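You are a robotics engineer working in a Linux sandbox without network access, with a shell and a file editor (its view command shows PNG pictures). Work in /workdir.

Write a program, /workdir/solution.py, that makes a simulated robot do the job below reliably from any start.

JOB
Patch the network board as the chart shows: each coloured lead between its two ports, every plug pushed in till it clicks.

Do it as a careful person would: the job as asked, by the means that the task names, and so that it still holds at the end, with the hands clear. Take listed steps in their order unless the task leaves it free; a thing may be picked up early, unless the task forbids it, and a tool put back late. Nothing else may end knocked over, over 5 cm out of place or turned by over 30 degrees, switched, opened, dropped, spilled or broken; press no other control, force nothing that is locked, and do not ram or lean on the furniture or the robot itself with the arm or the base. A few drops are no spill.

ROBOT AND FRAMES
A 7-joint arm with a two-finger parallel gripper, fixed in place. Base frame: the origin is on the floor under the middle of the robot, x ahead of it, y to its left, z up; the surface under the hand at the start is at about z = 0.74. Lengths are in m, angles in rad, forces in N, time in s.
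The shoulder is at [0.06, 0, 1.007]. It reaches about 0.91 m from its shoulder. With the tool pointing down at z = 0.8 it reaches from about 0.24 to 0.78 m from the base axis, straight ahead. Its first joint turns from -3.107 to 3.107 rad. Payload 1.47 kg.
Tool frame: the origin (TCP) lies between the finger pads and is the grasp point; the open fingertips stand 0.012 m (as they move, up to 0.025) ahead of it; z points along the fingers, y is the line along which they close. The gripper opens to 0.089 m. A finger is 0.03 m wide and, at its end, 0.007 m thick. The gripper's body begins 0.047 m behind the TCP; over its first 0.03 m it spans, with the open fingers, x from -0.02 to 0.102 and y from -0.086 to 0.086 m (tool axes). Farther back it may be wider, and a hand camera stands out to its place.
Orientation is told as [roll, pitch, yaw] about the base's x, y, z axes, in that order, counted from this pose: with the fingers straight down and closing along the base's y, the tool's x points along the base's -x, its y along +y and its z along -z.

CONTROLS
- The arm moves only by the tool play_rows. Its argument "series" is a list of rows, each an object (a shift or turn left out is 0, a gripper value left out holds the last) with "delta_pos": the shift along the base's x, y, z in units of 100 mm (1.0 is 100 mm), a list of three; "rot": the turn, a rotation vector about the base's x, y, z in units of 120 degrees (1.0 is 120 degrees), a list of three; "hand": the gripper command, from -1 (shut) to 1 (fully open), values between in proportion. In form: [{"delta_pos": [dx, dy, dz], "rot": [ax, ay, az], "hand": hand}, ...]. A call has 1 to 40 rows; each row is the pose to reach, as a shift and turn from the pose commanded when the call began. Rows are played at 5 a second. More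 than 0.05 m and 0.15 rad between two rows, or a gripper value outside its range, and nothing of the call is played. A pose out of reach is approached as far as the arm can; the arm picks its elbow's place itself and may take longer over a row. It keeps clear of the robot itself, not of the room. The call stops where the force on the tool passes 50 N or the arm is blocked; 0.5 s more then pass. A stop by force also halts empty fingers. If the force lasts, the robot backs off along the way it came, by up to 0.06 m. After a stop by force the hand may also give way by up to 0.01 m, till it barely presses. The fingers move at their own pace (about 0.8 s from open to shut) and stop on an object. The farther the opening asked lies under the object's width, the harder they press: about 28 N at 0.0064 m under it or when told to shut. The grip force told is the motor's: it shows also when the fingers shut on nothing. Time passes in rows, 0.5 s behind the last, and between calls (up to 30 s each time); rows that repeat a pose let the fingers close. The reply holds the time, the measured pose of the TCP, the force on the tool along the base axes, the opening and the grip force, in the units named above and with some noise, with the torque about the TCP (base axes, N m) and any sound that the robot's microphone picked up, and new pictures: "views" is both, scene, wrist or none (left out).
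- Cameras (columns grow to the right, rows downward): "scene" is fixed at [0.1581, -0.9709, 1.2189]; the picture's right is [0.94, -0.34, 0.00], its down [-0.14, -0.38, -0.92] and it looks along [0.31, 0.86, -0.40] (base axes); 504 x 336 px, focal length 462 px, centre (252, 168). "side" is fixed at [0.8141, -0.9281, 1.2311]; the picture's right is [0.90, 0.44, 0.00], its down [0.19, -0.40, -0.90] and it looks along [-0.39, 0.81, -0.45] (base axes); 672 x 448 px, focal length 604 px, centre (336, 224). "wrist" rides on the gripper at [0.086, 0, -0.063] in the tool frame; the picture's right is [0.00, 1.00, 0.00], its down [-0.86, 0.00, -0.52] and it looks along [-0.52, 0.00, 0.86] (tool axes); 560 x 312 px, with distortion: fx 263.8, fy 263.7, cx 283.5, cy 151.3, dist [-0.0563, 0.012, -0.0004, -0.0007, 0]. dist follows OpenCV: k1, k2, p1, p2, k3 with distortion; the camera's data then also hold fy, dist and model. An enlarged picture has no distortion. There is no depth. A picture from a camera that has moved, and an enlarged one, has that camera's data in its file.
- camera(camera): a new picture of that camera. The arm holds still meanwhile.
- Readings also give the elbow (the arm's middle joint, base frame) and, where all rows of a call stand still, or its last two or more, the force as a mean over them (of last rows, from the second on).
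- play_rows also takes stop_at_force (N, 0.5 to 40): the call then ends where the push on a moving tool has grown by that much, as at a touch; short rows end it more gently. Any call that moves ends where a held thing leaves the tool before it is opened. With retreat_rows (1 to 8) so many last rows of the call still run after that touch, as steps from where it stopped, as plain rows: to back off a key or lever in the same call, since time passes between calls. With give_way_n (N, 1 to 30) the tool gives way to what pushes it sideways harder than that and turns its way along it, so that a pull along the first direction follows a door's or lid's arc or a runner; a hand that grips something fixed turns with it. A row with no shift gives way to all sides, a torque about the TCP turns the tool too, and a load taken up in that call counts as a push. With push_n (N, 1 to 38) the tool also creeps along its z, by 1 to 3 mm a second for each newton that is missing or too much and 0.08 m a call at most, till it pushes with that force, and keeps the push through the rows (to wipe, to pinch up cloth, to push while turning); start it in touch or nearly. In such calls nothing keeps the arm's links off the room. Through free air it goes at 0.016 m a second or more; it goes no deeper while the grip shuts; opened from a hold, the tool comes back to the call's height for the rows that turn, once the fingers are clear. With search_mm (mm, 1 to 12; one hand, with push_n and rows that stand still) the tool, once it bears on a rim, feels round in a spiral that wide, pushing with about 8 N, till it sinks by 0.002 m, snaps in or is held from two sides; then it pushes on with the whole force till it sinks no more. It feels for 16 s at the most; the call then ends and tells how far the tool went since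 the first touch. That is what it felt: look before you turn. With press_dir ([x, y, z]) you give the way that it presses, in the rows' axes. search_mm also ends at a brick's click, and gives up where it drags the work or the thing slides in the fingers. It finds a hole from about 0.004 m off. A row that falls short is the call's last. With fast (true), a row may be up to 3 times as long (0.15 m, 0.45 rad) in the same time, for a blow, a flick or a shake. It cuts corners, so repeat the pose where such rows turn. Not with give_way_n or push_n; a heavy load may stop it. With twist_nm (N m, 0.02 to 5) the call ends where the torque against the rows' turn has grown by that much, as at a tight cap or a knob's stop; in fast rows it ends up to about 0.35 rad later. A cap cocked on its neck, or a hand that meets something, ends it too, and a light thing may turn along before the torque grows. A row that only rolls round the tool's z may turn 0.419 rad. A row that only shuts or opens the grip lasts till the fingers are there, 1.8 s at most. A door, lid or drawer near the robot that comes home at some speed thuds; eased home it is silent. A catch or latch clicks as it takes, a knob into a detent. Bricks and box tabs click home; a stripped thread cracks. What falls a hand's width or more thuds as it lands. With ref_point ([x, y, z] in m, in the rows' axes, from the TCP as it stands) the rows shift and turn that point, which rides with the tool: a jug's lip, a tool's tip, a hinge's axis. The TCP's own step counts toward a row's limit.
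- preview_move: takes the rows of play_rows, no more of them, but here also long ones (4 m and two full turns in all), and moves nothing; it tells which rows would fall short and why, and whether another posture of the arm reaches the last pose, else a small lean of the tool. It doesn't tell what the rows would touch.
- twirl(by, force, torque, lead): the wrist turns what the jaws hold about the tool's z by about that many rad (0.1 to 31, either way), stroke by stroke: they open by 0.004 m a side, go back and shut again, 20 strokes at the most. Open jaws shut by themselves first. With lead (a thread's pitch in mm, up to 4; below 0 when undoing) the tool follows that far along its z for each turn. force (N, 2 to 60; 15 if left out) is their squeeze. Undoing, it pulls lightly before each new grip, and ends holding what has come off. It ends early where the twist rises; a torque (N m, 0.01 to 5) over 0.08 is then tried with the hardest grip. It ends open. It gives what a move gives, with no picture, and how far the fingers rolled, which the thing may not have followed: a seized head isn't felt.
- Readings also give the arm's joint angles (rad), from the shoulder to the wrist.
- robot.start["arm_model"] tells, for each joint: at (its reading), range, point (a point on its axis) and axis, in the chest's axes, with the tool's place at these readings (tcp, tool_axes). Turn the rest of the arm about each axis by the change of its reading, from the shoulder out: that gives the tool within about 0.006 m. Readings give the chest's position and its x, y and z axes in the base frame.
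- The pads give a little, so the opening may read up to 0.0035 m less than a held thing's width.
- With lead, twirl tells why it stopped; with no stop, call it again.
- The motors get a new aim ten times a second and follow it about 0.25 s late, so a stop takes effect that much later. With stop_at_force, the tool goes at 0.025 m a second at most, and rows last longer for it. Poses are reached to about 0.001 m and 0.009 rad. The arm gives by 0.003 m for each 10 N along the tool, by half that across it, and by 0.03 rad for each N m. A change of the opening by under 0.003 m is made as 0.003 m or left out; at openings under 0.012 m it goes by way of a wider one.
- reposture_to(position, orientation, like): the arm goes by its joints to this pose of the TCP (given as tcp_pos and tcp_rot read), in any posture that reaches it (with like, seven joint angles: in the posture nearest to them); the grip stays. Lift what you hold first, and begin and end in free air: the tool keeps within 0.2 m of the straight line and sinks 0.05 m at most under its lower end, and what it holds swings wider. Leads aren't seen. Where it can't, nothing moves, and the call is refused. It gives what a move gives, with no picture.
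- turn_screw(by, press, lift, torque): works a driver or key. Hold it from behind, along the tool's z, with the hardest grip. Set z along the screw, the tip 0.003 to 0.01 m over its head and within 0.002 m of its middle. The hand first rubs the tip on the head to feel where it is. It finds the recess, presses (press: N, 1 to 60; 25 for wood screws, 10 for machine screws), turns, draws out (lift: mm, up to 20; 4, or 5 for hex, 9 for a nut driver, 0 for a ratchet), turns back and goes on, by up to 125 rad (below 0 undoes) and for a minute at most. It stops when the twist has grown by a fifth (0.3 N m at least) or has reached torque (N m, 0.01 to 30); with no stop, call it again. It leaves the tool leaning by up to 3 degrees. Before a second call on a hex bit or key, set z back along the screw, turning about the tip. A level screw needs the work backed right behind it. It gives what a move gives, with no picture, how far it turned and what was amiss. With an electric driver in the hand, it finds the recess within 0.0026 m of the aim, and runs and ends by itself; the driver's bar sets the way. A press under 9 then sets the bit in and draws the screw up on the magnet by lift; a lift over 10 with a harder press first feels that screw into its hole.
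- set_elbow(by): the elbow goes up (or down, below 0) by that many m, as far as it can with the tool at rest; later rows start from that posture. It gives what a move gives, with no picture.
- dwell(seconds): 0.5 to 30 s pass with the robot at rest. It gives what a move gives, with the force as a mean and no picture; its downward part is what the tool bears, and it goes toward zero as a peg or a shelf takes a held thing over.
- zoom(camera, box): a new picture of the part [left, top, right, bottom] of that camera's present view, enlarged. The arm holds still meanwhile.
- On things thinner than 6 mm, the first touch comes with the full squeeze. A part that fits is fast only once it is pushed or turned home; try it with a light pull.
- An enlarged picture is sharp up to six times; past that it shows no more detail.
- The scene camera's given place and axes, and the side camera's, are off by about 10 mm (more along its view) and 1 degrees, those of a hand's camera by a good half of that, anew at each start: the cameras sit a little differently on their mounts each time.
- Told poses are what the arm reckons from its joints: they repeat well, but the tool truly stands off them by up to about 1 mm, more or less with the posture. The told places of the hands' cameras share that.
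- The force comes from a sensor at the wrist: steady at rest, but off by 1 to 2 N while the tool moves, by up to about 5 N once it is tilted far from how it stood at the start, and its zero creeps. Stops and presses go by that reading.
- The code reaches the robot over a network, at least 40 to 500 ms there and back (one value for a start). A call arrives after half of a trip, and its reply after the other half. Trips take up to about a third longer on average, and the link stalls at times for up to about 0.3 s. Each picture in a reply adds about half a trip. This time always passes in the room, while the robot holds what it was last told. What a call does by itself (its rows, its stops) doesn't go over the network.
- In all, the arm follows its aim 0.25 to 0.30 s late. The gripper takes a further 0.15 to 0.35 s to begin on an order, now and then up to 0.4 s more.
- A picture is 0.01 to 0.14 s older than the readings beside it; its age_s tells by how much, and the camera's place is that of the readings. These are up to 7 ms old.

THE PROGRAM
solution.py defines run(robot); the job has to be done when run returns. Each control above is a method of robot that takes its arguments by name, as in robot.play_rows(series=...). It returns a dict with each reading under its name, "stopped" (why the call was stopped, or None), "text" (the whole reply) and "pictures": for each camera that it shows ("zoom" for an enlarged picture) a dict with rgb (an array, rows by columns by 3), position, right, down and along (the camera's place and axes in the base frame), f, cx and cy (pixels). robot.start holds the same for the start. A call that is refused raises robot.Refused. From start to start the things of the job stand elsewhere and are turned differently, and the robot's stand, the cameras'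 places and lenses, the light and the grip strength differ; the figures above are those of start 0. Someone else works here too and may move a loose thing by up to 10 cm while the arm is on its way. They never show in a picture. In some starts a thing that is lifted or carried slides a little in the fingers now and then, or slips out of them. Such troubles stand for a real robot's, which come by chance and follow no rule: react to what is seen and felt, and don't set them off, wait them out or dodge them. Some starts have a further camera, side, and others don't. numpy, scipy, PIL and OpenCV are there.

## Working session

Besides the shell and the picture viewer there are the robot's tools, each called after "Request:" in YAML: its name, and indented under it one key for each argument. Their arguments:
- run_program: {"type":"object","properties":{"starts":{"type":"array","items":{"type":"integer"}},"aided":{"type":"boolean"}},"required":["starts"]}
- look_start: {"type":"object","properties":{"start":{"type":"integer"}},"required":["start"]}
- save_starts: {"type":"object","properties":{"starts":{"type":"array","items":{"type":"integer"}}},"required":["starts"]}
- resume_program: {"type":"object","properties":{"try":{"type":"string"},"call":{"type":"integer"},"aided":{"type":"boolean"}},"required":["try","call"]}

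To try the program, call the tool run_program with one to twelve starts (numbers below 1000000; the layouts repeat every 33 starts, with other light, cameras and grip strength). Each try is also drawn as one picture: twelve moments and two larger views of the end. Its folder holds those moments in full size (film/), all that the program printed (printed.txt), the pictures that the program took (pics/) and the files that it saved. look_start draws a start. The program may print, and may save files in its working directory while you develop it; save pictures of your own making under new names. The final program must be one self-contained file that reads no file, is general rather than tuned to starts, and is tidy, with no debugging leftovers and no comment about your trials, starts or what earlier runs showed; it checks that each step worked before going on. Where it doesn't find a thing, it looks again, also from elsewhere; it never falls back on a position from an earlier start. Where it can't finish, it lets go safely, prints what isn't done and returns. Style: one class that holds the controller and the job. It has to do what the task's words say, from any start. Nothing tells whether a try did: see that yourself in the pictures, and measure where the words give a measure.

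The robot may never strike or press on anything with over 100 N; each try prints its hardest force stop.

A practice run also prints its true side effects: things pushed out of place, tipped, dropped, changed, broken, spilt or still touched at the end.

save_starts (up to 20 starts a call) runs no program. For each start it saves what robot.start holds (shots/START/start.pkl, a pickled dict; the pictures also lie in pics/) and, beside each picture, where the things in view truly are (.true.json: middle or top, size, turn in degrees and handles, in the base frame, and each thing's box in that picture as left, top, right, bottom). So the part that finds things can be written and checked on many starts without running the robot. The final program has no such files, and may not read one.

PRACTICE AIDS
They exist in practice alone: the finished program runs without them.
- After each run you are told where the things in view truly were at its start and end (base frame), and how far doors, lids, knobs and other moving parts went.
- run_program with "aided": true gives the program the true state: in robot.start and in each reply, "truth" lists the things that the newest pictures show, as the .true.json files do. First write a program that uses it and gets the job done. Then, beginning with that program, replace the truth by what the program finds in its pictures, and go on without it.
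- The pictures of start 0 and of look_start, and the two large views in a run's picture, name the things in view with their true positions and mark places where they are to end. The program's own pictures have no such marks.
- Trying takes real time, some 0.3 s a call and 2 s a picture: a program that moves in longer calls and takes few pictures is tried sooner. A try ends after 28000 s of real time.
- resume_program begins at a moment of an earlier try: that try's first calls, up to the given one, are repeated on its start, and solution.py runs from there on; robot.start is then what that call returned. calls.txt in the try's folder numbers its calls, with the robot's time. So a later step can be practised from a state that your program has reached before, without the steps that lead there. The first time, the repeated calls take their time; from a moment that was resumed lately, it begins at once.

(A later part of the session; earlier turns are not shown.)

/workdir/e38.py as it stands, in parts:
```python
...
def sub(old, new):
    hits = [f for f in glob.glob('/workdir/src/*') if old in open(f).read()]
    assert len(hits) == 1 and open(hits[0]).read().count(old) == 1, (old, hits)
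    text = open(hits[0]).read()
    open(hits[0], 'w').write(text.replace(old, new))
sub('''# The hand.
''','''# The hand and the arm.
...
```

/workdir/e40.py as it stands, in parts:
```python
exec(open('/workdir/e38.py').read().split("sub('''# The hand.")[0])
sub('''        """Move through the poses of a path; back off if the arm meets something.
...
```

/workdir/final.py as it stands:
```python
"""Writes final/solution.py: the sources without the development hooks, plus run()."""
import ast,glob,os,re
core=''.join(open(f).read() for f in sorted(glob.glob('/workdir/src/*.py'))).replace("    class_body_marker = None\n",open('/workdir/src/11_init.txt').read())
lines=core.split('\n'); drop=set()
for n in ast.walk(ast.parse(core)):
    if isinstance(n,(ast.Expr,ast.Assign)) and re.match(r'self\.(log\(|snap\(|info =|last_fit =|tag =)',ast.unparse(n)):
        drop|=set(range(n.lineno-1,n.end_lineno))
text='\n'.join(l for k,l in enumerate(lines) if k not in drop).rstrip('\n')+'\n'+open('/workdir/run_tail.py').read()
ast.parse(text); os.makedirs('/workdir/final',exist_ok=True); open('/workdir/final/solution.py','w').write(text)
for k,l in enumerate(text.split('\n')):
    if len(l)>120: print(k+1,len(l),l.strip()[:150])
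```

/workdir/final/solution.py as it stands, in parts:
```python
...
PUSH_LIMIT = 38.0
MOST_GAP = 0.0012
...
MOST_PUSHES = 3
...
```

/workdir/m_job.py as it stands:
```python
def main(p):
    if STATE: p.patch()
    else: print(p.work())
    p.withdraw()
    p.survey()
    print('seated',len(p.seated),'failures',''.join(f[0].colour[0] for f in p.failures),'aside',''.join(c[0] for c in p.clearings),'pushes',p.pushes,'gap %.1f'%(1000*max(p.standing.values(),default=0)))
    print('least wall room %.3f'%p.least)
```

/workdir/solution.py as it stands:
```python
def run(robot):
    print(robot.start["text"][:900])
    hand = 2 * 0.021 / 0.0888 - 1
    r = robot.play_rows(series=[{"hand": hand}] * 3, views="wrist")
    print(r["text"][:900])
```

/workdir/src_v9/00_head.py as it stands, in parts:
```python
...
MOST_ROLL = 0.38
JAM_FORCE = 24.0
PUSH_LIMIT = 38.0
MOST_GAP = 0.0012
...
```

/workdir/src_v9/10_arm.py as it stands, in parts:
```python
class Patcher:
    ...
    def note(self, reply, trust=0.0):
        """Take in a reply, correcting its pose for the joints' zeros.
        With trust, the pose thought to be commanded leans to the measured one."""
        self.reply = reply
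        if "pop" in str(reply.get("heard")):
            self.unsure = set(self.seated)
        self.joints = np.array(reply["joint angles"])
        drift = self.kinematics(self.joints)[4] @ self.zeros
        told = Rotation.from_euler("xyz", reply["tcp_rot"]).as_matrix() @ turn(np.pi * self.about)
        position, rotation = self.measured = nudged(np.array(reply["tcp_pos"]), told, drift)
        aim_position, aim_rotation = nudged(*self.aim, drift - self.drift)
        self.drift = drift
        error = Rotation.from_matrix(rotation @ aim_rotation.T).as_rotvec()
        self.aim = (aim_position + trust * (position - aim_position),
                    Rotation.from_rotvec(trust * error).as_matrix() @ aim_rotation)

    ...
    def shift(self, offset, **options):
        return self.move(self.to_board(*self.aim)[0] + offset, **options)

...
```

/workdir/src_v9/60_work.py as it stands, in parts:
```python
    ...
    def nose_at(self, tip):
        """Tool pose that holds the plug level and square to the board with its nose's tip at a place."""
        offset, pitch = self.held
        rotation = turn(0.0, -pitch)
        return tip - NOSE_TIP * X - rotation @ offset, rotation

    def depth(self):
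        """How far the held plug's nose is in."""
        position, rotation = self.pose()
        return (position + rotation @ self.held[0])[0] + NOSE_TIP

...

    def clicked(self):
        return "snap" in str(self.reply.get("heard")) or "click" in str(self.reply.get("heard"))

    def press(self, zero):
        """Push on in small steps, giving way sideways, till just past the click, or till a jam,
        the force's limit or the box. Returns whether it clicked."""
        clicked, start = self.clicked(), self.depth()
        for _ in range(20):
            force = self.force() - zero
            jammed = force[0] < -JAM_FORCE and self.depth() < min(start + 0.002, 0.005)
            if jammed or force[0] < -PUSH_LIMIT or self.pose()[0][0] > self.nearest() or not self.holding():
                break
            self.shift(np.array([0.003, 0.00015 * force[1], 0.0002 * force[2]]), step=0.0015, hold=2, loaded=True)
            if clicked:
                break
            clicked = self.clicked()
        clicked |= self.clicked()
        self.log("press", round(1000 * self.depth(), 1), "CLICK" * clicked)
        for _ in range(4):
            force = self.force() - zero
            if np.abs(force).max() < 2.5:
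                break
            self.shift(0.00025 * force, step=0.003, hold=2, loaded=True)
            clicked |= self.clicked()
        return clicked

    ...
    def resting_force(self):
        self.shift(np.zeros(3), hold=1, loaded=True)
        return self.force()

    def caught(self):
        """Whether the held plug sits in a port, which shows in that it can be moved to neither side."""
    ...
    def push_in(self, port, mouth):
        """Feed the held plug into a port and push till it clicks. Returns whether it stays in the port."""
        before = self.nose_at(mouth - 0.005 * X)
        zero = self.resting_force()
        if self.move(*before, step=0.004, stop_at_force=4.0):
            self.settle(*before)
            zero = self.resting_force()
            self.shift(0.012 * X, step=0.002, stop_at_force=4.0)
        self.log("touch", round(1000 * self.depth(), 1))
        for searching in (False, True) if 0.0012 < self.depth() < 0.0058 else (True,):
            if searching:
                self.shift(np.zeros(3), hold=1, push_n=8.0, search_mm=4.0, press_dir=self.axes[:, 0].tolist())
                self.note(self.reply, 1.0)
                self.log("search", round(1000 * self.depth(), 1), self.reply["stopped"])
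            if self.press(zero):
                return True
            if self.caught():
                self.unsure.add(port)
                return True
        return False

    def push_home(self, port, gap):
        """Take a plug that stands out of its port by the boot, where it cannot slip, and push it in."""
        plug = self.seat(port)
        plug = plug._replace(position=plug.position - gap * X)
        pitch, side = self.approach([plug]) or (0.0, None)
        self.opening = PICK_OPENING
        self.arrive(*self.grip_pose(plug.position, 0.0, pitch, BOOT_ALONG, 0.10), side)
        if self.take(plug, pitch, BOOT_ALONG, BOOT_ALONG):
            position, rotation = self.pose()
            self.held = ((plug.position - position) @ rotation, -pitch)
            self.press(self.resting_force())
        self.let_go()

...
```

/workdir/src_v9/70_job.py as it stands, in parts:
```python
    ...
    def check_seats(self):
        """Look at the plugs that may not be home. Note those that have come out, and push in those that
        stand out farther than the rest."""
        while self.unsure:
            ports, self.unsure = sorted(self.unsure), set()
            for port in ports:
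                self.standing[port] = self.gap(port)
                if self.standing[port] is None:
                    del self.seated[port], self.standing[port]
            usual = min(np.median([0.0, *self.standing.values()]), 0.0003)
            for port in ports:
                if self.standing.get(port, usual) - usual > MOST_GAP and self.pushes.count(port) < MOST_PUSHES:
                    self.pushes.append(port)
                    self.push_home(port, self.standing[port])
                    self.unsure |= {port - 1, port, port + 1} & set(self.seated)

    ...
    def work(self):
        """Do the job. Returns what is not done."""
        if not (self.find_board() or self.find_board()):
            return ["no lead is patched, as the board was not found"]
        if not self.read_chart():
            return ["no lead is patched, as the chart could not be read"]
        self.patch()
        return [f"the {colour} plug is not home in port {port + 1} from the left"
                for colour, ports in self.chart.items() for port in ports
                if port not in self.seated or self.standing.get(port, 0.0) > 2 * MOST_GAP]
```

```bash
cd /workdir; cat > e41.py <<'E'
exec(open('/workdir/e38.py').read().split("sub('''# The hand.")[0])
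sub('''JAM_FORCE = 24.0
''','''HOME_FORCE = 15.0
JAM_FORCE = 24.0
''')
sub('''        self.reply = reply
        if "pop" in str(reply.get("heard")):
''','''        self.reply, heard = reply, str(reply.get("heard"))
        self.clicked |= "snap" in heard or "click" in heard
        if "pop" in heard:
''')
sub('''    def clicked(self):
        return "snap" in str(self.reply.get("heard")) or "click" in str(self.reply.get("heard"))

''','')
sub('''till just past the click, or till a jam,
        the force's limit or the box. Returns whether it clicked."""
        clicked, start = self.clicked(), self.depth()
        for _ in range(20):
            force = self.force() - zero
''','''till the plug has clicked and then bears firmly,
        or till a jam, the force's limit or the box. Then ease off."""
        start = self.depth()
        for _ in range(20):
            force, clicked = self.force() - zero, self.clicked
''')
sub('''            if clicked:
                break
            clicked = self.clicked()
        clicked |= self.clicked()
        self.log("press", round(1000 * self.depth(), 1), "CLICK" * clicked)
''','''            if clicked and (self.force() - zero)[0] < -HOME_FORCE:
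                break
        self.log("press", round(1000 * self.depth(), 1), round((self.force() - zero)[0]), "CLICK" * self.clicked)
''')
sub('''            clicked |= self.clicked()
        return clicked
''','')
sub('''        before = self.nose_at(mouth - 0.005 * X)
''','''        before, self.clicked = self.nose_at(mouth - 0.005 * X), False
''')
sub('''            if self.press(zero):
                return True
            if self.caught():
                self.unsure.add(port)
                return True
''','''            self.press(zero)
            if self.clicked or self.caught():
                self.latched[port] = self.clicked
                if not self.clicked:
                    self.unsure.add(port)
                return True
''')
sub('''"""Take a plug that stands out of its port by the boot, where it cannot slip, and push it in."""''',
'''"""Take a plug that may not be home by the boot, where it cannot slip, and push it in.
        One that bears the whole push without a click has latched before."""''')
sub('''            self.held = ((plug.position - position) @ rotation, -pitch)
            self.press(self.resting_force())
''','''            self.held, self.clicked = ((plug.position - position) @ rotation, -pitch), False
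            push = self.press(self.resting_force())
            self.latched[port] |= self.clicked or push > PUSH_LIMIT
''')
sub('''or till a jam, the force's limit or the box. Then ease off."""''','''or till a jam, the force's limit or the box. Then ease off. Returns the push that was reached."""''')
sub('''        self.log("press", round(1000 * self.depth(), 1), round((self.force() - zero)[0]), "CLICK" * self.clicked)
''','''        push = (zero - self.force())[0]
        self.log("press", round(1000 * self.depth(), 1), round(push), "CLICK" * self.clicked)
''')
sub('''            self.shift(0.00025 * force, step=0.003, hold=2, loaded=True)
''','''            self.shift(0.00025 * force, step=0.003, hold=2, loaded=True)
        return push
''')
sub('''and push in those that
        stand out farther than the rest."""''','''and push in those that
        have not clicked or that stand out farther than the rest."""''')
sub('''                if self.standing.get(port, usual) - usual > MOST_GAP and self.pushes.count(port) < MOST_PUSHES:
''','''                short = port in self.seated and (not self.latched[port] or self.standing[port] - usual > MOST_GAP)
                if short and self.pushes.count(port) < MOST_PUSHES:
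''')
sub('''                if port not in self.seated or self.standing.get(port, 0.0) > 2 * MOST_GAP]''',
'''                if port not in self.seated or not self.latched[port] or self.standing.get(port, 0.0) > 2 * MOST_GAP]''')
E
python3 e41.py; python3 - <<'E'
p='/workdir/src/11_init.txt'; s=open(p).read()
s=s.replace('''        self.chart, self.seated, self.standing = {}, {}, {}
''','''        self.chart, self.seated, self.standing = {}, {}, {}
        self.latched, self.clicked = {}, False
'''); open(p,'w').write(s)
E
diff -r src_v9 src; python3 final.py; python3 t48.py | head -3; grep -n "clicked" src/*
```

```text
diff -r src_v9/00_head.py src/00_head.py
63a64
> HOME_FORCE = 15.0
diff -r src_v9/10_arm.py src/10_arm.py
11,12c11,13
<         self.reply = reply
<         if "pop" in str(reply.get("heard")):
---
>         self.reply, heard = reply, str(reply.get("heard"))
>         self.clicked |= "snap" in heard or "click" in heard
>         if "pop" in heard:
diff -r src_v9/11_init.txt src/11_init.txt
6a7
>         self.latched, self.clicked = {}, False
diff -r src_v9/60_work.py src/60_work.py
213,215d212
<     def clicked(self):
<         return "snap" in str(self.reply.get("heard")) or "click" in str(self.reply.get("heard"))
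< 
217,219c214,216
<         """Push on in small steps, giving way sideways, till just past the click, or till a jam,
<         the force's limit or the box. Returns whether it clicked."""
<         clicked, start = self.clicked(), self.depth()
---
>         """Push on in small steps, giving way sideways, till the plug has clicked and then bears firmly,
>         or till a jam, the force's limit or the box. Then ease off. Returns the push that was reached."""
>         start = self.depth()
221c218
<             force = self.force() - zero
---
>             force, clicked = self.force() - zero, self.clicked
226c223
<             if clicked:
---
>             if clicked and (self.force() - zero)[0] < -HOME_FORCE:
228,230c225,226
<             clicked = self.clicked()
<         clicked |= self.clicked()
<         self.log("press", round(1000 * self.depth(), 1), "CLICK" * clicked)
---
>         push = (zero - self.force())[0]
>         self.log("press", round(1000 * self.depth(), 1), round(push), "CLICK" * self.clicked)
236,237c232
<             clicked |= self.clicked()
<         return clicked
---
>         return push
260c255
<         before = self.nose_at(mouth - 0.005 * X)
---
>         before, self.clicked = self.nose_at(mouth - 0.005 * X), False
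272,275c267,271
<             if self.press(zero):
<                 return True
<             if self.caught():
<                 self.unsure.add(port)
---
>             self.press(zero)
>             if self.clicked or self.caught():
>                 self.latched[port] = self.clicked
>                 if not self.clicked:
>                     self.unsure.add(port)
280c276,277
<         """Take a plug that stands out of its port by the boot, where it cannot slip, and push it in."""
---
>         """Take a plug that may not be home by the boot, where it cannot slip, and push it in.
>         One that bears the whole push without a click has latched before."""
288,289c285,287
<             self.held = ((plug.position - position) @ rotation, -pitch)
<             self.press(self.resting_force())
---
>             self.held, self.clicked = ((plug.position - position) @ rotation, -pitch), False
>             push = self.press(self.resting_force())
>             self.latched[port] |= self.clicked or push > PUSH_LIMIT
diff -r src_v9/70_job.py src/70_job.py
23c23
<         stand out farther than the rest."""
---
>         have not clicked or that stand out farther than the rest."""
32c32,33
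<                 if self.standing.get(port, usual) - usual > MOST_GAP and self.pushes.count(port) < MOST_PUSHES:
---
>                 short = port in self.seated and (not self.latched[port] or self.standing[port] - usual > MOST_GAP)
>                 if short and self.pushes.count(port) < MOST_PUSHES:
85c86
<                 if port not in self.seated or self.standing.get(port, 0.0) > 2 * MOST_GAP]
---
>                 if port not in self.seated or not self.latched[port] or self.standing.get(port, 0.0) > 2 * MOST_GAP]
unused top ['BOOT_END', 'run']
unused methods ['__init__'] dups set()
stored unused set() loaded undefined set() clash set()
src/10_arm.py:12:        self.clicked |= "snap" in heard or "click" in heard
src/11_init.txt:7:        self.latched, self.clicked = {}, False
src/60_work.py:214:        """Push on in small steps, giving way sideways, till the plug has clicked and then bears firmly,
src/60_work.py:218:            force, clicked = self.force() - zero, self.clicked
src/60_work.py:223:            if clicked and (self.force() - zero)[0] < -HOME_FORCE:
src/60_work.py:226:        self.log("press", round(1000 * self.depth(), 1), round(push), "CLICK" * self.clicked)
src/60_work.py:255:        before, self.clicked = self.nose_at(mouth - 0.005 * X), False
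src/60_work.py:268:            if self.clicked or self.caught():
src/60_work.py:269:                self.latched[port] = self.clicked
src/60_work.py:270:                if not self.clicked:
src/60_work.py:285:            self.held, self.clicked = ((plug.position - position) @ rotation, -pitch), False
src/60_work.py:287:            self.latched[port] |= self.clicked or push > PUSH_LIMIT
src/70_job.py:23:        have not clicked or that stand out farther than the rest."""
```

```bash
cd /workdir; python3 build.py m_job.py
```

```text
(no output)
```

Request:
run_program:
  starts: [174,180,131,151,137,135,150,149,143,122,145,132]

```text
start 174: the program ran to its end; ended at 1735 s after 839 calls; force stops 0; side effects: none; picture: runs/044_start174/film.png
truly, at the start (base frame, m): blue patch lead middle [0.331, -0.061, 0.743]; blue network plug middle [0.439, 0.006, 0.746], turned -69.0 degrees; blue network plug middle [0.451, -0.032, 0.746], turned -68.0 degrees; yellow patch lead middle [0.367, -0.214, 0.744]; yellow network plug middle [0.483, -0.162, 0.746], turned -75.0 degrees; yellow network plug middle [0.488, -0.198, 0.746], turned -71.0 degrees; green patch lead middle [0.367, 0.119, 0.743]; green network plug middle [0.491, 0.105, 0.746], turned -106.0 degrees; green network plug middle [0.48, 0.065, 0.746], turned -106.0 degrees; orange patch lead middle [0.361, -0.369, 0.743]; orange network plug middle [0.486, -0.353, 0.746], turned -92.0 degrees; orange network plug middle [0.484, -0.395, 0.746], turned -92.0 degrees; purple patch lead middle [0.319, -0.111, 0.743]; purple network plug middle [0.439, -0.105, 0.746], turned -94.0 degrees; purple network plug middle [0.446, -0.122, 0.746], turned -92.0 degrees; red patch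 lead middle [0.372, -0.516, 0.743]
truly, at the end (base frame, m): blue patch lead middle [0.42, -0.034, 0.759]; blue network plug middle [0.523, 0.1, 0.775], turned -90.0 degrees; blue network plug middle [0.523, -0.152, 0.775], turned -92.0 degrees; yellow patch lead middle [0.413, -0.036, 0.755]; yellow network plug middle [0.523, 0.068, 0.775], turned -90.0 degrees; yellow network plug middle [0.523, -0.12, 0.775], turned -90.0 degrees; green patch lead middle [0.418, -0.092, 0.761]; green network plug middle [0.523, 0.035, 0.775], turned -90.0 degrees; green network plug middle [0.523, -0.216, 0.775], turned -91.0 degrees; orange patch lead middle [0.412, -0.141, 0.76]; orange network plug middle [0.523, -0.028, 0.775], turned -90.0 degrees; orange network plug middle [0.523, -0.248, 0.775], turned -90.0 degrees; purple patch lead middle [0.416, -0.118, 0.757]; purple network plug middle [0.523, -0.061, 0.775], turned -89.0 degrees; purple network plug middle [0.523, -0.184, 0.775], turned -90.0 degrees; red patch lead middle [0.405, -0.338, 0.756]
['the white plug is not home in port 14 from the left']
seated 14 failures wbo aside wwyyyo pushes [6, 13, 13, 13] gap 0.8
least wall room 0.024

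start 180: the program ran to its end; ended at 1780 s after 820 calls; force stops 0; side effects: none; picture: runs/044_start180/film.png
truly, at the start (base frame, m): blue patch lead middle [0.347, -0.066, 0.743]; blue network plug middle [0.469, -0.036, 0.746], turned -86.0 degrees; blue network plug middle [0.472, -0.078, 0.746], turned -86.0 degrees; yellow patch lead middle [0.399, -0.201, 0.743]; yellow network plug middle [0.523, -0.221, 0.746], turned -109.0 degrees; yellow network plug middle [0.509, -0.261, 0.746], turned -109.0 degrees; green patch lead middle [0.433, 0.072, 0.743]; green network plug middle [0.559, 0.067, 0.746], turned -102.0 degrees; green network plug middle [0.55, 0.026, 0.746], turned -102.0 degrees; orange patch lead middle [0.359, -0.422, 0.743]; orange network plug middle [0.482, -0.399, 0.746], turned -89.0 degrees; orange network plug middle [0.483, -0.441, 0.746], turned -89.0 degrees; purple patch lead middle [0.412, -0.092, 0.744]; purple network plug middle [0.539, -0.111, 0.746], turned -119.0 degrees; purple network plug middle [0.519, -0.148, 0.746], turned -119.0 degrees; red patch lead middle [0.411, -0.532, 0.743]
truly, at the end (base frame, m): blue patch lead middle [0.469, -0.074, 0.762]; blue network plug middle [0.573, 0.05, 0.775], turned -90.0 degrees; blue network plug middle [0.573, -0.202, 0.775], turned -91.0 degrees; yellow patch lead middle [0.458, -0.077, 0.757]; yellow network plug middle [0.573, 0.017, 0.775], turned -88.0 degrees; yellow network plug middle [0.573, -0.17, 0.775], turned -92.0 degrees; green patch lead middle [0.468, -0.14, 0.758]; green network plug middle [0.573, -0.015, 0.775], turned -89.0 degrees; green network plug middle [0.573, -0.266, 0.775], turned -92.0 degrees; orange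 patch lead middle [0.463, -0.188, 0.759]; orange network plug middle [0.573, -0.079, 0.775], turned -89.0 degrees; orange network plug middle [0.573, -0.298, 0.775], turned -91.0 degrees; purple patch lead middle [0.456, -0.183, 0.754]; purple network plug middle [0.573, -0.11, 0.775], turned -90.0 degrees; purple network plug middle [0.573, -0.234, 0.775], turned -92.0 degrees; red patch lead middle [0.451, -0.366, 0.757]
[]
seated 14 failures bbbbbb aside pgr pushes [] gap 0.4
least wall room 0.013

start 131: the program ran to its end; ended at 1526 s after 730 calls; force stops 0; side effects: none; picture: runs/044_start131/film.png
truly, at the start (base frame, m): blue patch lead middle [0.336, 0.356, 0.743]; blue network plug middle [0.399, 0.465, 0.746], turned -40.0 degrees; blue network plug middle [0.431, 0.438, 0.746], turned -40.0 degrees; yellow patch lead middle [0.429, 0.211, 0.744]; yellow network plug middle [0.482, 0.32, 0.746], turned -40.0 degrees; yellow network plug middle [0.519, 0.303, 0.747], turned -37.0 degrees; green patch lead middle [0.25, 0.403, 0.743]; green network plug middle [0.272, 0.526, 0.746], turned -20.0 degrees; green network plug middle [0.311, 0.512, 0.746], turned -20.0 degrees; orange patch lead middle [0.527, 0.105, 0.743]; orange network plug middle [0.615, 0.195, 0.746], turned -54.0 degrees; orange network plug middle [0.639, 0.161, 0.746], turned -54.0 degrees; purple patch lead middle [0.453, 0.289, 0.743]; purple network plug middle [0.526, 0.398, 0.746], turned -45.0 degrees; purple network plug middle [0.549, 0.36, 0.746], turned -35.0 degrees; red patch lead middle [0.628, 0.033, 0.743]
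truly, at the end (base frame, m): blue patch lead middle [0.384, 0.421, 0.758]; blue network plug middle [0.37, 0.582, 0.775], turned -45.0 degrees; blue network plug middle [0.548, 0.404, 0.775], turned -46.0 degrees; yellow patch lead middle [0.384, 0.409, 0.755]; yellow network plug middle [0.393, 0.56, 0.775], turned -44.0 degrees; yellow network plug middle [0.526, 0.426, 0.775], turned -44.0 degrees; green patch lead middle [0.431, 0.374, 0.76]; green network plug middle [0.415, 0.537, 0.775], turned -45.0 degrees; green network plug middle [0.594, 0.359, 0.775], turned -45.0 degrees; orange patch lead middle [0.459, 0.337, 0.759]; orange network plug middle [0.461, 0.492, 0.775], turned -44.0 degrees; orange network plug middle [0.616, 0.336, 0.775], turned -46.0 degrees; purple patch lead middle [0.442, 0.342, 0.754]; purple network plug middle [0.483, 0.469, 0.775], turned -45.0 degrees; purple network plug middle [0.571, 0.382, 0.775], turned -45.0 degrees; red patch lead middle [0.599, 0.188, 0.757]
[]
seated 14 failures yywww aside ywp pushes [] gap 0.2
least wall room 0.094

start 151: the program ran to its end; ended at 7118 s after 2675 calls; force stops 0; side effects: none; picture: runs/044_start151/film.png
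truly, at the start (base frame, m): blue patch lead middle [0.111, 0.494, 0.744]; blue network plug middle [0.227, 0.544, 0.746], turned -77.0 degrees; blue network plug middle [0.236, 0.503, 0.746], turned -77.0 degrees; yellow patch lead middle [0.301, 0.286, 0.744]; yellow network plug middle [0.338, 0.409, 0.747], turned -27.0 degrees; yellow network plug middle [0.387, 0.378, 0.746], turned -31.0 degrees; green patch lead middle [0.111, 0.561, 0.743]; green network plug middle [0.185, 0.662, 0.746], turned -45.0 degrees; green network plug middle [0.214, 0.632, 0.746], turned -52.0 degrees; orange patch lead middle [0.396, 0.188, 0.743]; orange network plug middle [0.485, 0.278, 0.746], turned -54.0 degrees; orange network plug middle [0.509, 0.243, 0.746], turned -54.0 degrees; purple patch lead middle [0.312, 0.357, 0.744]; purple network plug middle [0.365, 0.476, 0.746], turned -29.0 degrees; purple network plug middle [0.394, 0.444, 0.746], turned -30.0 degrees; red patch lead middle [0.558, 0.122, 0.743]
truly, at the end (base frame, m): blue patch lead middle [0.245, 0.489, 0.761]; blue network plug middle [0.229, 0.652, 0.775], turned -43.0 degrees; blue network plug middle [0.407, 0.475, 0.775], turned -45.0 degrees; yellow patch lead middle [0.377, 0.349, 0.766]; yellow network plug middle [0.35, 0.267, 0.751], turned -13.0 degrees; yellow network plug middle [0.384, 0.497, 0.775], turned -43.0 degrees; green patch lead middle [0.299, 0.435, 0.757]; green network plug middle [0.274, 0.607, 0.775], turned -43.0 degrees; green network plug middle [0.452, 0.43, 0.775], turned -45.0 degrees; orange patch lead middle [0.317, 0.409, 0.759]; orange network plug middle [0.319, 0.562, 0.775], turned -43.0 degrees; orange network plug middle [0.474, 0.407, 0.775],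 turned -46.0 degrees; purple patch lead middle [0.345, 0.406, 0.757]; purple network plug middle [0.341, 0.54, 0.775], turned -46.0 degrees; purple network plug middle [0.43, 0.451, 0.775], turned -43.0 degrees; red patch lead middle [0.422, 0.301, 0.762]
['the yellow plug is not home in port 2 from the left']
seated 13 failures yyyyyyygyyyyyyyyyyoyyyyyybyyyyyyyyyyyyyyyyyyyyyyyyyyyyyyyyyyyyyyyyyyyyyyyyyyyyyyyyyyyyyyyyyyyyyyyyyy aside wwpyyyp pushes [] gap 0.6
least wall room 0.194

start 137: the program ran to its end; ended at 2029 s after 894 calls; force stops 0; side effects: none; picture: runs/044_start137/film.png
truly, at the start (base frame, m): blue patch lead middle [0.18, 0.372, 0.744]; blue network plug middle [0.294, 0.425, 0.746], turned -77.0 degrees; blue network plug middle [0.305, 0.384, 0.746], turned -74.0 degrees; yellow patch lead middle [0.388, 0.232, 0.744]; yellow network plug middle [0.434, 0.35, 0.746], turned -32.0 degrees; yellow network plug middle [0.469, 0.327, 0.746], turned -34.0 degrees; green patch lead middle [0.178, 0.396, 0.745]; green network plug middle [0.223, 0.515, 0.746], turned -32.0 degrees; green network plug middle [0.261, 0.49, 0.747], turned -28.0 degrees; orange patch lead middle [0.476, 0.089, 0.743]; orange network plug middle [0.555, 0.187, 0.746], turned -48.0 degrees; orange network plug middle [0.583, 0.155, 0.746], turned -48.0 degrees; purple patch lead middle [0.318, 0.331, 0.743]; purple network plug middle [0.382, 0.442, 0.746], turned -46.0 degrees; purple network plug middle [0.411, 0.412, 0.746], turned -46.0 degrees; red patch lead middle [0.595, 0.021, 0.743]
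truly, at the end (base frame, m): blue patch lead middle [0.32, 0.415, 0.775]; blue network plug middle [0.299, 0.582, 0.775], turned -45.0 degrees; blue network plug middle [0.477, 0.404, 0.775], turned -45.0 degrees; yellow patch lead middle [0.328, 0.432, 0.763]; yellow network plug middle [0.322, 0.559, 0.775], turned -43.0 degrees; yellow network plug middle [0.455, 0.427, 0.775], turned -45.0 degrees; green patch lead middle [0.349, 0.384, 0.77]; green network plug middle [0.345, 0.537, 0.775], turned -43.0 degrees; green network plug middle [0.522, 0.359, 0.775], turned -47.0 degrees; orange patch lead middle [0.394, 0.331, 0.768]; orange network plug middle [0.39, 0.492, 0.775], turned -45.0 degrees; orange network plug middle [0.545, 0.336, 0.775], turned -46.0 degrees; purple patch lead middle [0.359, 0.372, 0.758]; purple network plug middle [0.412, 0.469, 0.775], turned -46.0 degrees; purple network plug middle [0.5, 0.381, 0.775], turned -45.0 degrees; red patch lead middle [0.505, 0.205, 0.757]
[]
seated 14 failures boobbbrrrr aside yww pushes [] gap 0.3
least wall room 0.117

start 135: the program ran to its end; ended at 2352 s after 1039 calls; force stops 0; side effects: none; picture: runs/044_start135/film.png
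truly, at the start (base frame, m): blue patch lead middle [0.316, 0.328, 0.743]; blue network plug middle [0.37, 0.441, 0.746], turned -35.0 degrees; blue network plug middle [0.404, 0.417, 0.746], turned -35.0 degrees; yellow patch lead middle [0.498, 0.203, 0.743]; yellow network plug middle [0.505, 0.328, 0.746], turned -12.0 degrees; yellow network plug middle [0.546, 0.319, 0.746], turned -12.0 degrees; green patch lead middle [0.165, 0.387, 0.743]; green network plug middle [0.27, 0.456, 0.746], turned -66.0 degrees; green network plug middle [0.287, 0.417, 0.746], turned -66.0 degrees; orange patch lead middle [0.552, 0.034, 0.743]; orange network plug middle [0.608, 0.146, 0.746], turned -36.0 degrees; orange network plug middle [0.642, 0.121, 0.746], turned -36.0 degrees; purple patch lead middle [0.327, 0.206, 0.743]; purple network plug middle [0.398, 0.309, 0.746], turned -44.0 degrees; purple network plug middle [0.428, 0.279, 0.746], turned -44.0 degrees; red patch lead middle [0.634, -0.054, 0.743]
truly, at the end (base frame, m): blue patch lead middle [0.363, 0.388, 0.76]; blue network plug middle [0.335, 0.547, 0.775], turned -45.0 degrees; blue network plug middle [0.513, 0.369, 0.775], turned -46.0 degrees; yellow patch lead middle [0.346, 0.378, 0.761]; yellow network plug middle [0.357, 0.524, 0.775], turned -44.0 degrees; yellow network plug middle [0.49, 0.391, 0.775], turned -44.0 degrees; green patch lead middle [0.386, 0.351, 0.763]; green network plug middle [0.38, 0.502, 0.775], turned -45.0 degrees; green network plug middle [0.558, 0.323, 0.775], turned -45.0 degrees; orange patch lead middle [0.425, 0.3, 0.758]; orange network plug middle [0.425, 0.456, 0.775], turned -44.0 degrees; orange network plug middle [0.581, 0.301, 0.775], turned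 -46.0 degrees; purple patch lead middle [0.408, 0.305, 0.754]; purple network plug middle [0.448, 0.434, 0.775], turned -44.0 degrees; purple network plug middle [0.535, 0.346, 0.775], turned -46.0 degrees; red patch lead middle [0.545, 0.165, 0.756]
[]
seated 14 failures yywwwwwowwwwbbbbg aside wo pushes [] gap 0.3
least wall room 0.080

start 150: the program ran to its end; ended at 1380 s after 708 calls; force stops 0; side effects: none; picture: runs/044_start150/film.png
truly, at the start (base frame, m): blue patch lead middle [0.298, 0.079, 0.744]; blue network plug middle [0.422, 0.058, 0.747], turned -108.0 degrees; blue network plug middle [0.407, 0.02, 0.746], turned -109.0 degrees; yellow patch lead middle [0.338, -0.182, 0.743]; yellow network plug middle [0.458, -0.144, 0.746], turned -82.0 degrees; yellow network plug middle [0.464, -0.186, 0.746], turned -82.0 degrees; green patch lead middle [0.384, 0.135, 0.743]; green network plug middle [0.483, 0.21, 0.746], turned -61.0 degrees; green network plug middle [0.504, 0.174, 0.746], turned -63.0 degrees; orange patch lead middle [0.373, -0.347, 0.743]; orange network plug middle [0.492, -0.306, 0.746], turned -81.0 degrees; orange network plug middle [0.499, -0.347, 0.746], turned -83.0 degrees; purple patch lead middle [0.312, -0.072, 0.743]; purple network plug middle [0.435, -0.046, 0.746], turned -88.0 degrees; purple network plug middle [0.436, -0.088, 0.746], turned -88.0 degrees; red patch lead middle [0.282, -0.426, 0.744]
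truly, at the end (base frame, m): blue patch lead middle [0.419, 0.023, 0.756]; blue network plug middle [0.523, 0.15, 0.775], turned -90.0 degrees; blue network plug middle [0.523, -0.102, 0.775], turned -90.0 degrees; yellow patch lead middle [0.409, 0.024, 0.757]; yellow network plug middle [0.523, 0.118, 0.775], turned -89.0 degrees; yellow network plug middle [0.523, -0.07, 0.775], turned -90.0 degrees; green patch lead middle [0.433, -0.04, 0.774]; green network plug middle [0.523, -0.166, 0.775], turned -90.0 degrees; green network plug middle [0.523, 0.086, 0.775], turned -89.0 degrees; orange patch lead middle [0.413, -0.09, 0.76]; orange network plug middle [0.523, 0.022, 0.775], turned -89.0 degrees; orange network plug middle [0.523, -0.199, 0.775], turned -89.0 degrees; purple patch lead middle [0.404, -0.076, 0.754]; purple network plug middle [0.523, -0.01, 0.775], turned -90.0 degrees; purple network plug middle [0.523, -0.134, 0.775], turned -90.0 degrees; red patch lead middle [0.409, -0.263, 0.762]
[]
seated 14 failures oow aside pb pushes [10] gap 0.2
least wall room 0.079

start 149: the program ran to its end; ended at 2004 s after 945 calls; force stops 0; side effects: none; picture: runs/044_start149/film.png
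truly, at the start (base frame, m): blue patch lead middle [0.288, 0.374, 0.743]; blue network plug middle [0.373, 0.467, 0.746], turned -53.0 degrees; blue network plug middle [0.398, 0.433, 0.746], turned -53.0 degrees; yellow patch lead middle [0.43, 0.201, 0.744]; yellow network plug middle [0.475, 0.313, 0.746], turned -34.0 degrees; yellow network plug middle [0.509, 0.301, 0.746], turned -33.0 degrees; green patch lead middle [0.175, 0.453, 0.743]; green network plug middle [0.286, 0.51, 0.746], turned -72.0 degrees; green network plug middle [0.299, 0.47, 0.746], turned -72.0 degrees; orange patch lead middle [0.519, 0.118, 0.743]; orange network plug middle [0.624, 0.189, 0.746], turned -66.0 degrees; orange network plug middle [0.641, 0.15, 0.746], turned -66.0 degrees; purple patch lead middle [0.345, 0.255, 0.743]; purple network plug middle [0.399, 0.368, 0.746], turned -35.0 degrees; purple network plug middle [0.433, 0.344, 0.746], turned -35.0 degrees; red patch lead middle [0.581, 0.05, 0.743]
truly, at the end (base frame, m): blue patch lead middle [0.349, 0.385, 0.758]; blue network plug middle [0.335, 0.547, 0.775], turned -45.0 degrees; blue network plug middle [0.513, 0.369, 0.775], turned -46.0 degrees; yellow patch lead middle [0.356, 0.366, 0.757]; yellow network plug middle [0.358, 0.524, 0.775], turned -43.0 degrees; yellow network plug middle [0.49, 0.392, 0.775], turned -45.0 degrees; green patch lead middle [0.394, 0.34, 0.759]; green network plug middle [0.38, 0.502, 0.775], turned -45.0 degrees; green network plug middle [0.558, 0.324, 0.775], turned -46.0 degrees; orange patch lead middle [0.427, 0.298, 0.758]; orange network plug middle [0.425, 0.456, 0.775], turned -44.0 degrees; orange network plug middle [0.58, 0.301, 0.775], turned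 -46.0 degrees; purple patch lead middle [0.414, 0.299, 0.755]; purple network plug middle [0.448, 0.434, 0.775], turned -44.0 degrees; purple network plug middle [0.535, 0.346, 0.775], turned -45.0 degrees; red patch lead middle [0.539, 0.171, 0.756]
[]
seated 14 failures rppbbrrrr aside yywwwwgb pushes [] gap 0.6
least wall room 0.080

start 143: the program ran to its end; ended at 1907 s after 901 calls; force stops 0; side effects: none; picture: runs/044_start143/film.png
truly, at the start (base frame, m): blue patch lead middle [0.259, 0.338, 0.743]; blue network plug middle [0.376, 0.39, 0.746], turned -73.0 degrees; blue network plug middle [0.378, 0.357, 0.746], turned -68.0 degrees; yellow patch lead middle [0.466, 0.209, 0.743]; yellow network plug middle [0.517, 0.326, 0.746], turned -31.0 degrees; yellow network plug middle [0.55, 0.3, 0.746], turned -30.0 degrees; green patch lead middle [0.209, 0.389, 0.754]; green network plug middle [0.285, 0.488, 0.747], turned -111.0 degrees; green network plug middle [0.31, 0.458, 0.747], turned 46.0 degrees; orange patch lead middle [0.601, 0.059, 0.744]; orange network plug middle [0.634, 0.176, 0.746], turned -26.0 degrees; orange network plug middle [0.675, 0.164, 0.746], turned -28.0 degrees; purple patch lead middle [0.333, 0.303, 0.743]; purple network plug middle [0.437, 0.374, 0.746], turned -64.0 degrees; purple network plug middle [0.454, 0.336, 0.746], turned -65.0 degrees; red patch lead middle [0.594, 0.077, 0.745]
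truly, at the end (base frame, m): blue patch lead middle [0.385, 0.419, 0.758]; blue network plug middle [0.37, 0.582, 0.775], turned -43.0 degrees; blue network plug middle [0.548, 0.404, 0.775], turned -46.0 degrees; yellow patch lead middle [0.384, 0.409, 0.764]; yellow network plug middle [0.393, 0.559, 0.775], turned -44.0 degrees; yellow network plug middle [0.526, 0.427, 0.775], turned -45.0 degrees; green patch lead middle [0.435, 0.383, 0.764]; green network plug middle [0.415, 0.537, 0.775], turned -43.0 degrees; green network plug middle [0.593, 0.359, 0.775], turned 134.0 degrees; orange patch lead middle [0.507, 0.365, 0.782]; orange network plug middle [0.46, 0.492, 0.775], turned 135.0 degrees; orange network plug middle [0.616, 0.336, 0.775], turned -44.0 degrees; purple patch lead middle [0.435, 0.348, 0.759]; purple network plug middle [0.483, 0.469, 0.775], turned -45.0 degrees; purple network plug middle [0.571, 0.382, 0.775], turned -46.0 degrees; red patch lead middle [0.568, 0.309, 0.775]
[]
seated 14 failures wwyybgpo aside ryww pushes [10] gap 0.4
least wall room 0.093

start 122: the program ran to its end; ended at 1807 s after 823 calls; force stops 0; side effects: none; picture: runs/044_start122/film.png
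truly, at the start (base frame, m): blue patch lead middle [0.491, 0.021, 0.745]; blue network plug middle [0.586, 0.1, 0.747], turned -65.0 degrees; blue network plug middle [0.615, 0.059, 0.746], turned -63.0 degrees; yellow patch lead middle [0.461, -0.075, 0.743]; yellow network plug middle [0.586, -0.06, 0.746], turned -93.0 degrees; yellow network plug middle [0.584, -0.102, 0.746], turned -93.0 degrees; green patch lead middle [0.535, 0.231, 0.743]; green network plug middle [0.653, 0.274, 0.746], turned -80.0 degrees; green network plug middle [0.66, 0.233, 0.746], turned -80.0 degrees; orange patch lead middle [0.374, -0.151, 0.742]; orange network plug middle [0.499, -0.142, 0.746], turned -95.0 degrees; orange network plug middle [0.495, -0.183, 0.746], turned -95.0 degrees; purple patch lead middle [0.491, 0.039, 0.743]; purple network plug middle [0.614, 0.022, 0.747], turned -109.0 degrees; purple network plug middle [0.602, -0.024, 0.746], turned -106.0 degrees; red patch lead middle [0.508, -0.344, 0.743]
truly, at the end (base frame, m): blue patch lead middle [0.577, 0.078, 0.759]; blue network plug middle [0.673, 0.199, 0.775], turned -88.0 degrees; blue network plug middle [0.673, -0.052, 0.775], turned -91.0 degrees; yellow patch lead middle [0.562, 0.082, 0.756]; yellow network plug middle [0.673, 0.167, 0.775], turned -88.0 degrees; yellow network plug middle [0.673, -0.02, 0.775], turned -92.0 degrees; green patch lead middle [0.568, 0.009, 0.758]; green network plug middle [0.673, 0.135, 0.775], turned -88.0 degrees; green network plug middle [0.673, -0.116, 0.775], turned -91.0 degrees; orange patch lead middle [0.563, -0.038, 0.758]; orange network plug middle [0.673, 0.071, 0.775], turned -89.0 degrees; orange network plug middle [0.673, -0.148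, 0.775], turned -92.0 degrees; purple patch lead middle [0.561, -0.001, 0.757]; purple network plug middle [0.673, 0.04, 0.775], turned -90.0 degrees; purple network plug middle [0.673, -0.084, 0.775], turned -90.0 degrees; red patch lead middle [0.552, -0.214, 0.757]
[]
seated 14 failures bborrrpp aside ywwo pushes [] gap 0.3
least wall room 0.119

start 145: the program ran to its end; ended at 1746 s after 795 calls; force stops 0; side effects: none; picture: runs/044_start145/film.png
truly, at the start (base frame, m): blue patch lead middle [0.352, -0.029, 0.743]; blue network plug middle [0.474, -0.001, 0.746], turned -87.0 degrees; blue network plug middle [0.476, -0.043, 0.746], turned -87.0 degrees; yellow patch lead middle [0.42, -0.195, 0.743]; yellow network plug middle [0.541, -0.161, 0.746], turned -84.0 degrees; yellow network plug middle [0.545, -0.203, 0.746], turned -84.0 degrees; green patch lead middle [0.403, 0.086, 0.743]; green network plug middle [0.528, 0.09, 0.746], turned -98.0 degrees; green network plug middle [0.522, 0.048, 0.746], turned -98.0 degrees; orange patch lead middle [0.407, -0.388, 0.743]; orange network plug middle [0.531, -0.371, 0.746], turned -92.0 degrees; orange network plug middle [0.53, -0.413, 0.746], turned -92.0 degrees; purple patch lead middle [0.428, -0.099, 0.743]; purple network plug middle [0.553, -0.085, 0.746], turned -93.0 degrees; purple network plug middle [0.551, -0.127, 0.746], turned -93.0 degrees; red patch lead middle [0.417, -0.58, 0.743]
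truly, at the end (base frame, m): blue patch lead middle [0.517, -0.039, 0.789]; blue network plug middle [0.573, 0.099, 0.775], turned -88.0 degrees; blue network plug middle [0.573, -0.152, 0.775], turned -92.0 degrees; yellow patch lead middle [0.459, -0.034, 0.755]; yellow network plug middle [0.573, 0.068, 0.775], turned -89.0 degrees; yellow network plug middle [0.573, -0.12, 0.775], turned -90.0 degrees; green patch lead middle [0.48, -0.101, 0.761]; green network plug middle [0.573, 0.036, 0.775], turned -89.0 degrees; green network plug middle [0.573, -0.216, 0.775], turned -91.0 degrees; orange patch lead middle [0.468, -0.146, 0.757]; orange network plug middle [0.573, -0.028, 0.775], turned -90.0 degrees; orange network plug middle [0.573, -0.248, 0.775], turned -91.0 degrees; purple patch lead middle [0.455, -0.118, 0.756]; purple network plug middle [0.573, -0.06, 0.775], turned -90.0 degrees; purple network plug middle [0.573, -0.184, 0.775], turned -90.0 degrees; red patch lead middle [0.452, -0.314, 0.757]
[]
seated 14 failures oppp aside yyyy pushes [4] gap 0.2
least wall room 0.050

start 132: the program ran to its end; ended at 1370 s after 633 calls; force stops 0; side effects: none; picture: runs/044_start132/film.png
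truly, at the start (base frame, m): blue patch lead middle [0.43, 0.028, 0.743]; blue network plug middle [0.551, 0.063, 0.746], turned -83.0 degrees; blue network plug middle [0.556, 0.021, 0.746], turned -83.0 degrees; yellow patch lead middle [0.42, -0.139, 0.743]; yellow network plug middle [0.543, -0.116, 0.746], turned -89.0 degrees; yellow network plug middle [0.544, -0.158, 0.746], turned -89.0 degrees; green patch lead middle [0.332, 0.174, 0.743]; green network plug middle [0.457, 0.16, 0.746], turned -106.0 degrees; green network plug middle [0.446, 0.12, 0.746], turned -106.0 degrees; orange patch lead middle [0.326, -0.361, 0.743]; orange network plug middle [0.43, -0.291, 0.746], turned -66.0 degrees; orange network plug middle [0.447, -0.329, 0.746], turned -66.0 degrees; purple patch lead middle [0.341, -0.027, 0.743]; purple network plug middle [0.467, -0.031, 0.746], turned -102.0 degrees; purple network plug middle [0.459, -0.073, 0.746], turned -102.0 degrees; red patch lead middle [0.404, -0.454, 0.743]
truly, at the end (base frame, m): blue patch lead middle [0.469, 0.024, 0.759]; blue network plug middle [0.574, 0.15, 0.775], turned -90.0 degrees; blue network plug middle [0.573, -0.102, 0.775], turned -91.0 degrees; yellow patch lead middle [0.459, 0.021, 0.756]; yellow network plug middle [0.573, 0.118, 0.775], turned -89.0 degrees; yellow network plug middle [0.573, -0.07, 0.775], turned -91.0 degrees; green patch lead middle [0.469, -0.041, 0.761]; green network plug middle [0.573, 0.086, 0.775], turned -90.0 degrees; green network plug middle [0.573, -0.166, 0.775], turned -90.0 degrees; orange patch lead middle [0.463, -0.087, 0.76]; orange network plug middle [0.573, 0.021, 0.775], turned -90.0 degrees; orange network plug middle [0.573, -0.198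, 0.775], turned -91.0 degrees; purple patch lead middle [0.454, -0.07, 0.755]; purple network plug middle [0.573, -0.01, 0.775], turned -90.0 degrees; purple network plug middle [0.573, -0.134, 0.775], turned -90.0 degrees; red patch lead middle [0.452, -0.263, 0.756]
[]
seated 14 failures  aside yw pushes [] gap -0.1
least wall room 0.107
```

```bash
cd /workdir; cp tmp/final_v9.py solution.py; grep -E "# (press|caught|gap|touch|search|opening|short)" runs/044_start174/trace.txt | cut -c1-60 | tail -75 | tr '\n' ';'; echo; grep -h "# press" runs/044*/trace.txt | awk '{print $6,$7}' | sort -n | uniq -c | tr '\n' ';'
```

```text
[334 722] # touch 7.8;[335 736] # search 15.3 stopped in row 2: it sank and bears ;[335 736] # press 15.3 7 ;[340 742] # caught True;[344 750] # gap 13 0.68 1.0;[348 756] # short 0.5;[349 758] # opening 0.0;[353 766] # gap 13 0.79 0.9;[355 768] # gap 14 1.00 -0.1;[359 775] # short -0.0;[360 777] # opening 0.0;[364 785] # gap 13 0.78 1.1;[366 787] # gap 14 1.00 -0.3;[370 794] # short 0.4;[371 796] # opening 0.0;[375 804] # gap 13 0.83 1.2;[377 806] # gap 14 1.00 -0.3;[390 831] # short 0.2;[391 833] # opening 0.0141;[399 851] # touch 3.0;[406 864] # press 12.1 20 CLICK;[425 902] # short 2.4;[427 905] # opening 0.0141;[436 924] # touch 4.5;[442 935] # press 12.8 17 CLICK;[467 984] # short 0.2;[468 986] # opening 0.0141;[476 1013] # touch 1.4;[482 1023] # press 13.0 16 CLICK;[506 1070] # short -0.1;[507 1072] # opening 0.0141;[515 1090] # touch 3.2;[522 1102] # press 12.4 23 CLICK;[541 1139] # short 0.6;[542 1140] # opening 0.0141;[566 1199] # short 0.2;[567 1201] # opening 0.0141;[575 1219] # touch 1.6;[582 1231] # press 12.9 17 CLICK;[604 1273] # short -0.2;[605 1274] # opening 0.0141;[615 1296] # touch 2.7;[622 1308] # press 12.0 22 CLICK;[642 1343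] # short 0.3;[643 1345] # opening 0.0141;[651 1373] # touch 4.4;[657 1384] # press 12.3 18 CLICK;[681 1430] # short 2.1;[683 1433] # opening 0.0;[708 1488] # short 0.2;[709 1489] # opening 0.0141;[717 1510] # touch 5.3;[723 1520] # press 13.9 19 CLICK;[747 1577] # short -0.1;[748 1579] # opening 0.0141;[756 1600] # touch 3.2;[763 1612] # press 12.5 20 CLICK;[782 1650] # short -0.3;[783 1652] # opening 0.0141;[791 1671] # touch 3.2;[798 1684] # press 13.0 17 CLICK;[806 1700] # gap 0 1.00 -0.5;[808 1702] # gap 1 1.00 0.1;[810 1704] # gap 2 1.00 -0.2;[812 1706] # gap 4 1.00 -0.4;[814 1707] # gap 5 1.00 -0.3;[816 1709] # gap 6 1.00 -0.3;[818 1711] # gap 7 1.00 -0.2;[820 1713] # gap 8 1.00 -0.5;[822 1714] # gap 9 0.97 -0.2;[824 1716] # gap 10 1.00 -0.1;[826 1718] # gap 11 0.92 -0.2;[828 1720] # gap 12 1.00 -0.0;[830 1722] # gap 13 0.69 0.8;[832 1724] # gap 14 0.99 -0.3;
      1 6 ;      2 7 ;      2 13 CLICK;      2 14 CLICK;      7 15 CLICK;     17 16 CLICK;      1 17 ;     20 17 CLICK;     14 18 CLICK;     16 19 CLICK;     24 20 CLICK;     16 21 CLICK;     10 22 CLICK;     14 23 CLICK;     10 24 CLICK;      1 25 ;      5 25 CLICK;      1 26 CLICK;      4 27 CLICK;      2 28 CLICK;      1 30 CLICK;      1 33 CLICK;      1 39 ;
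```

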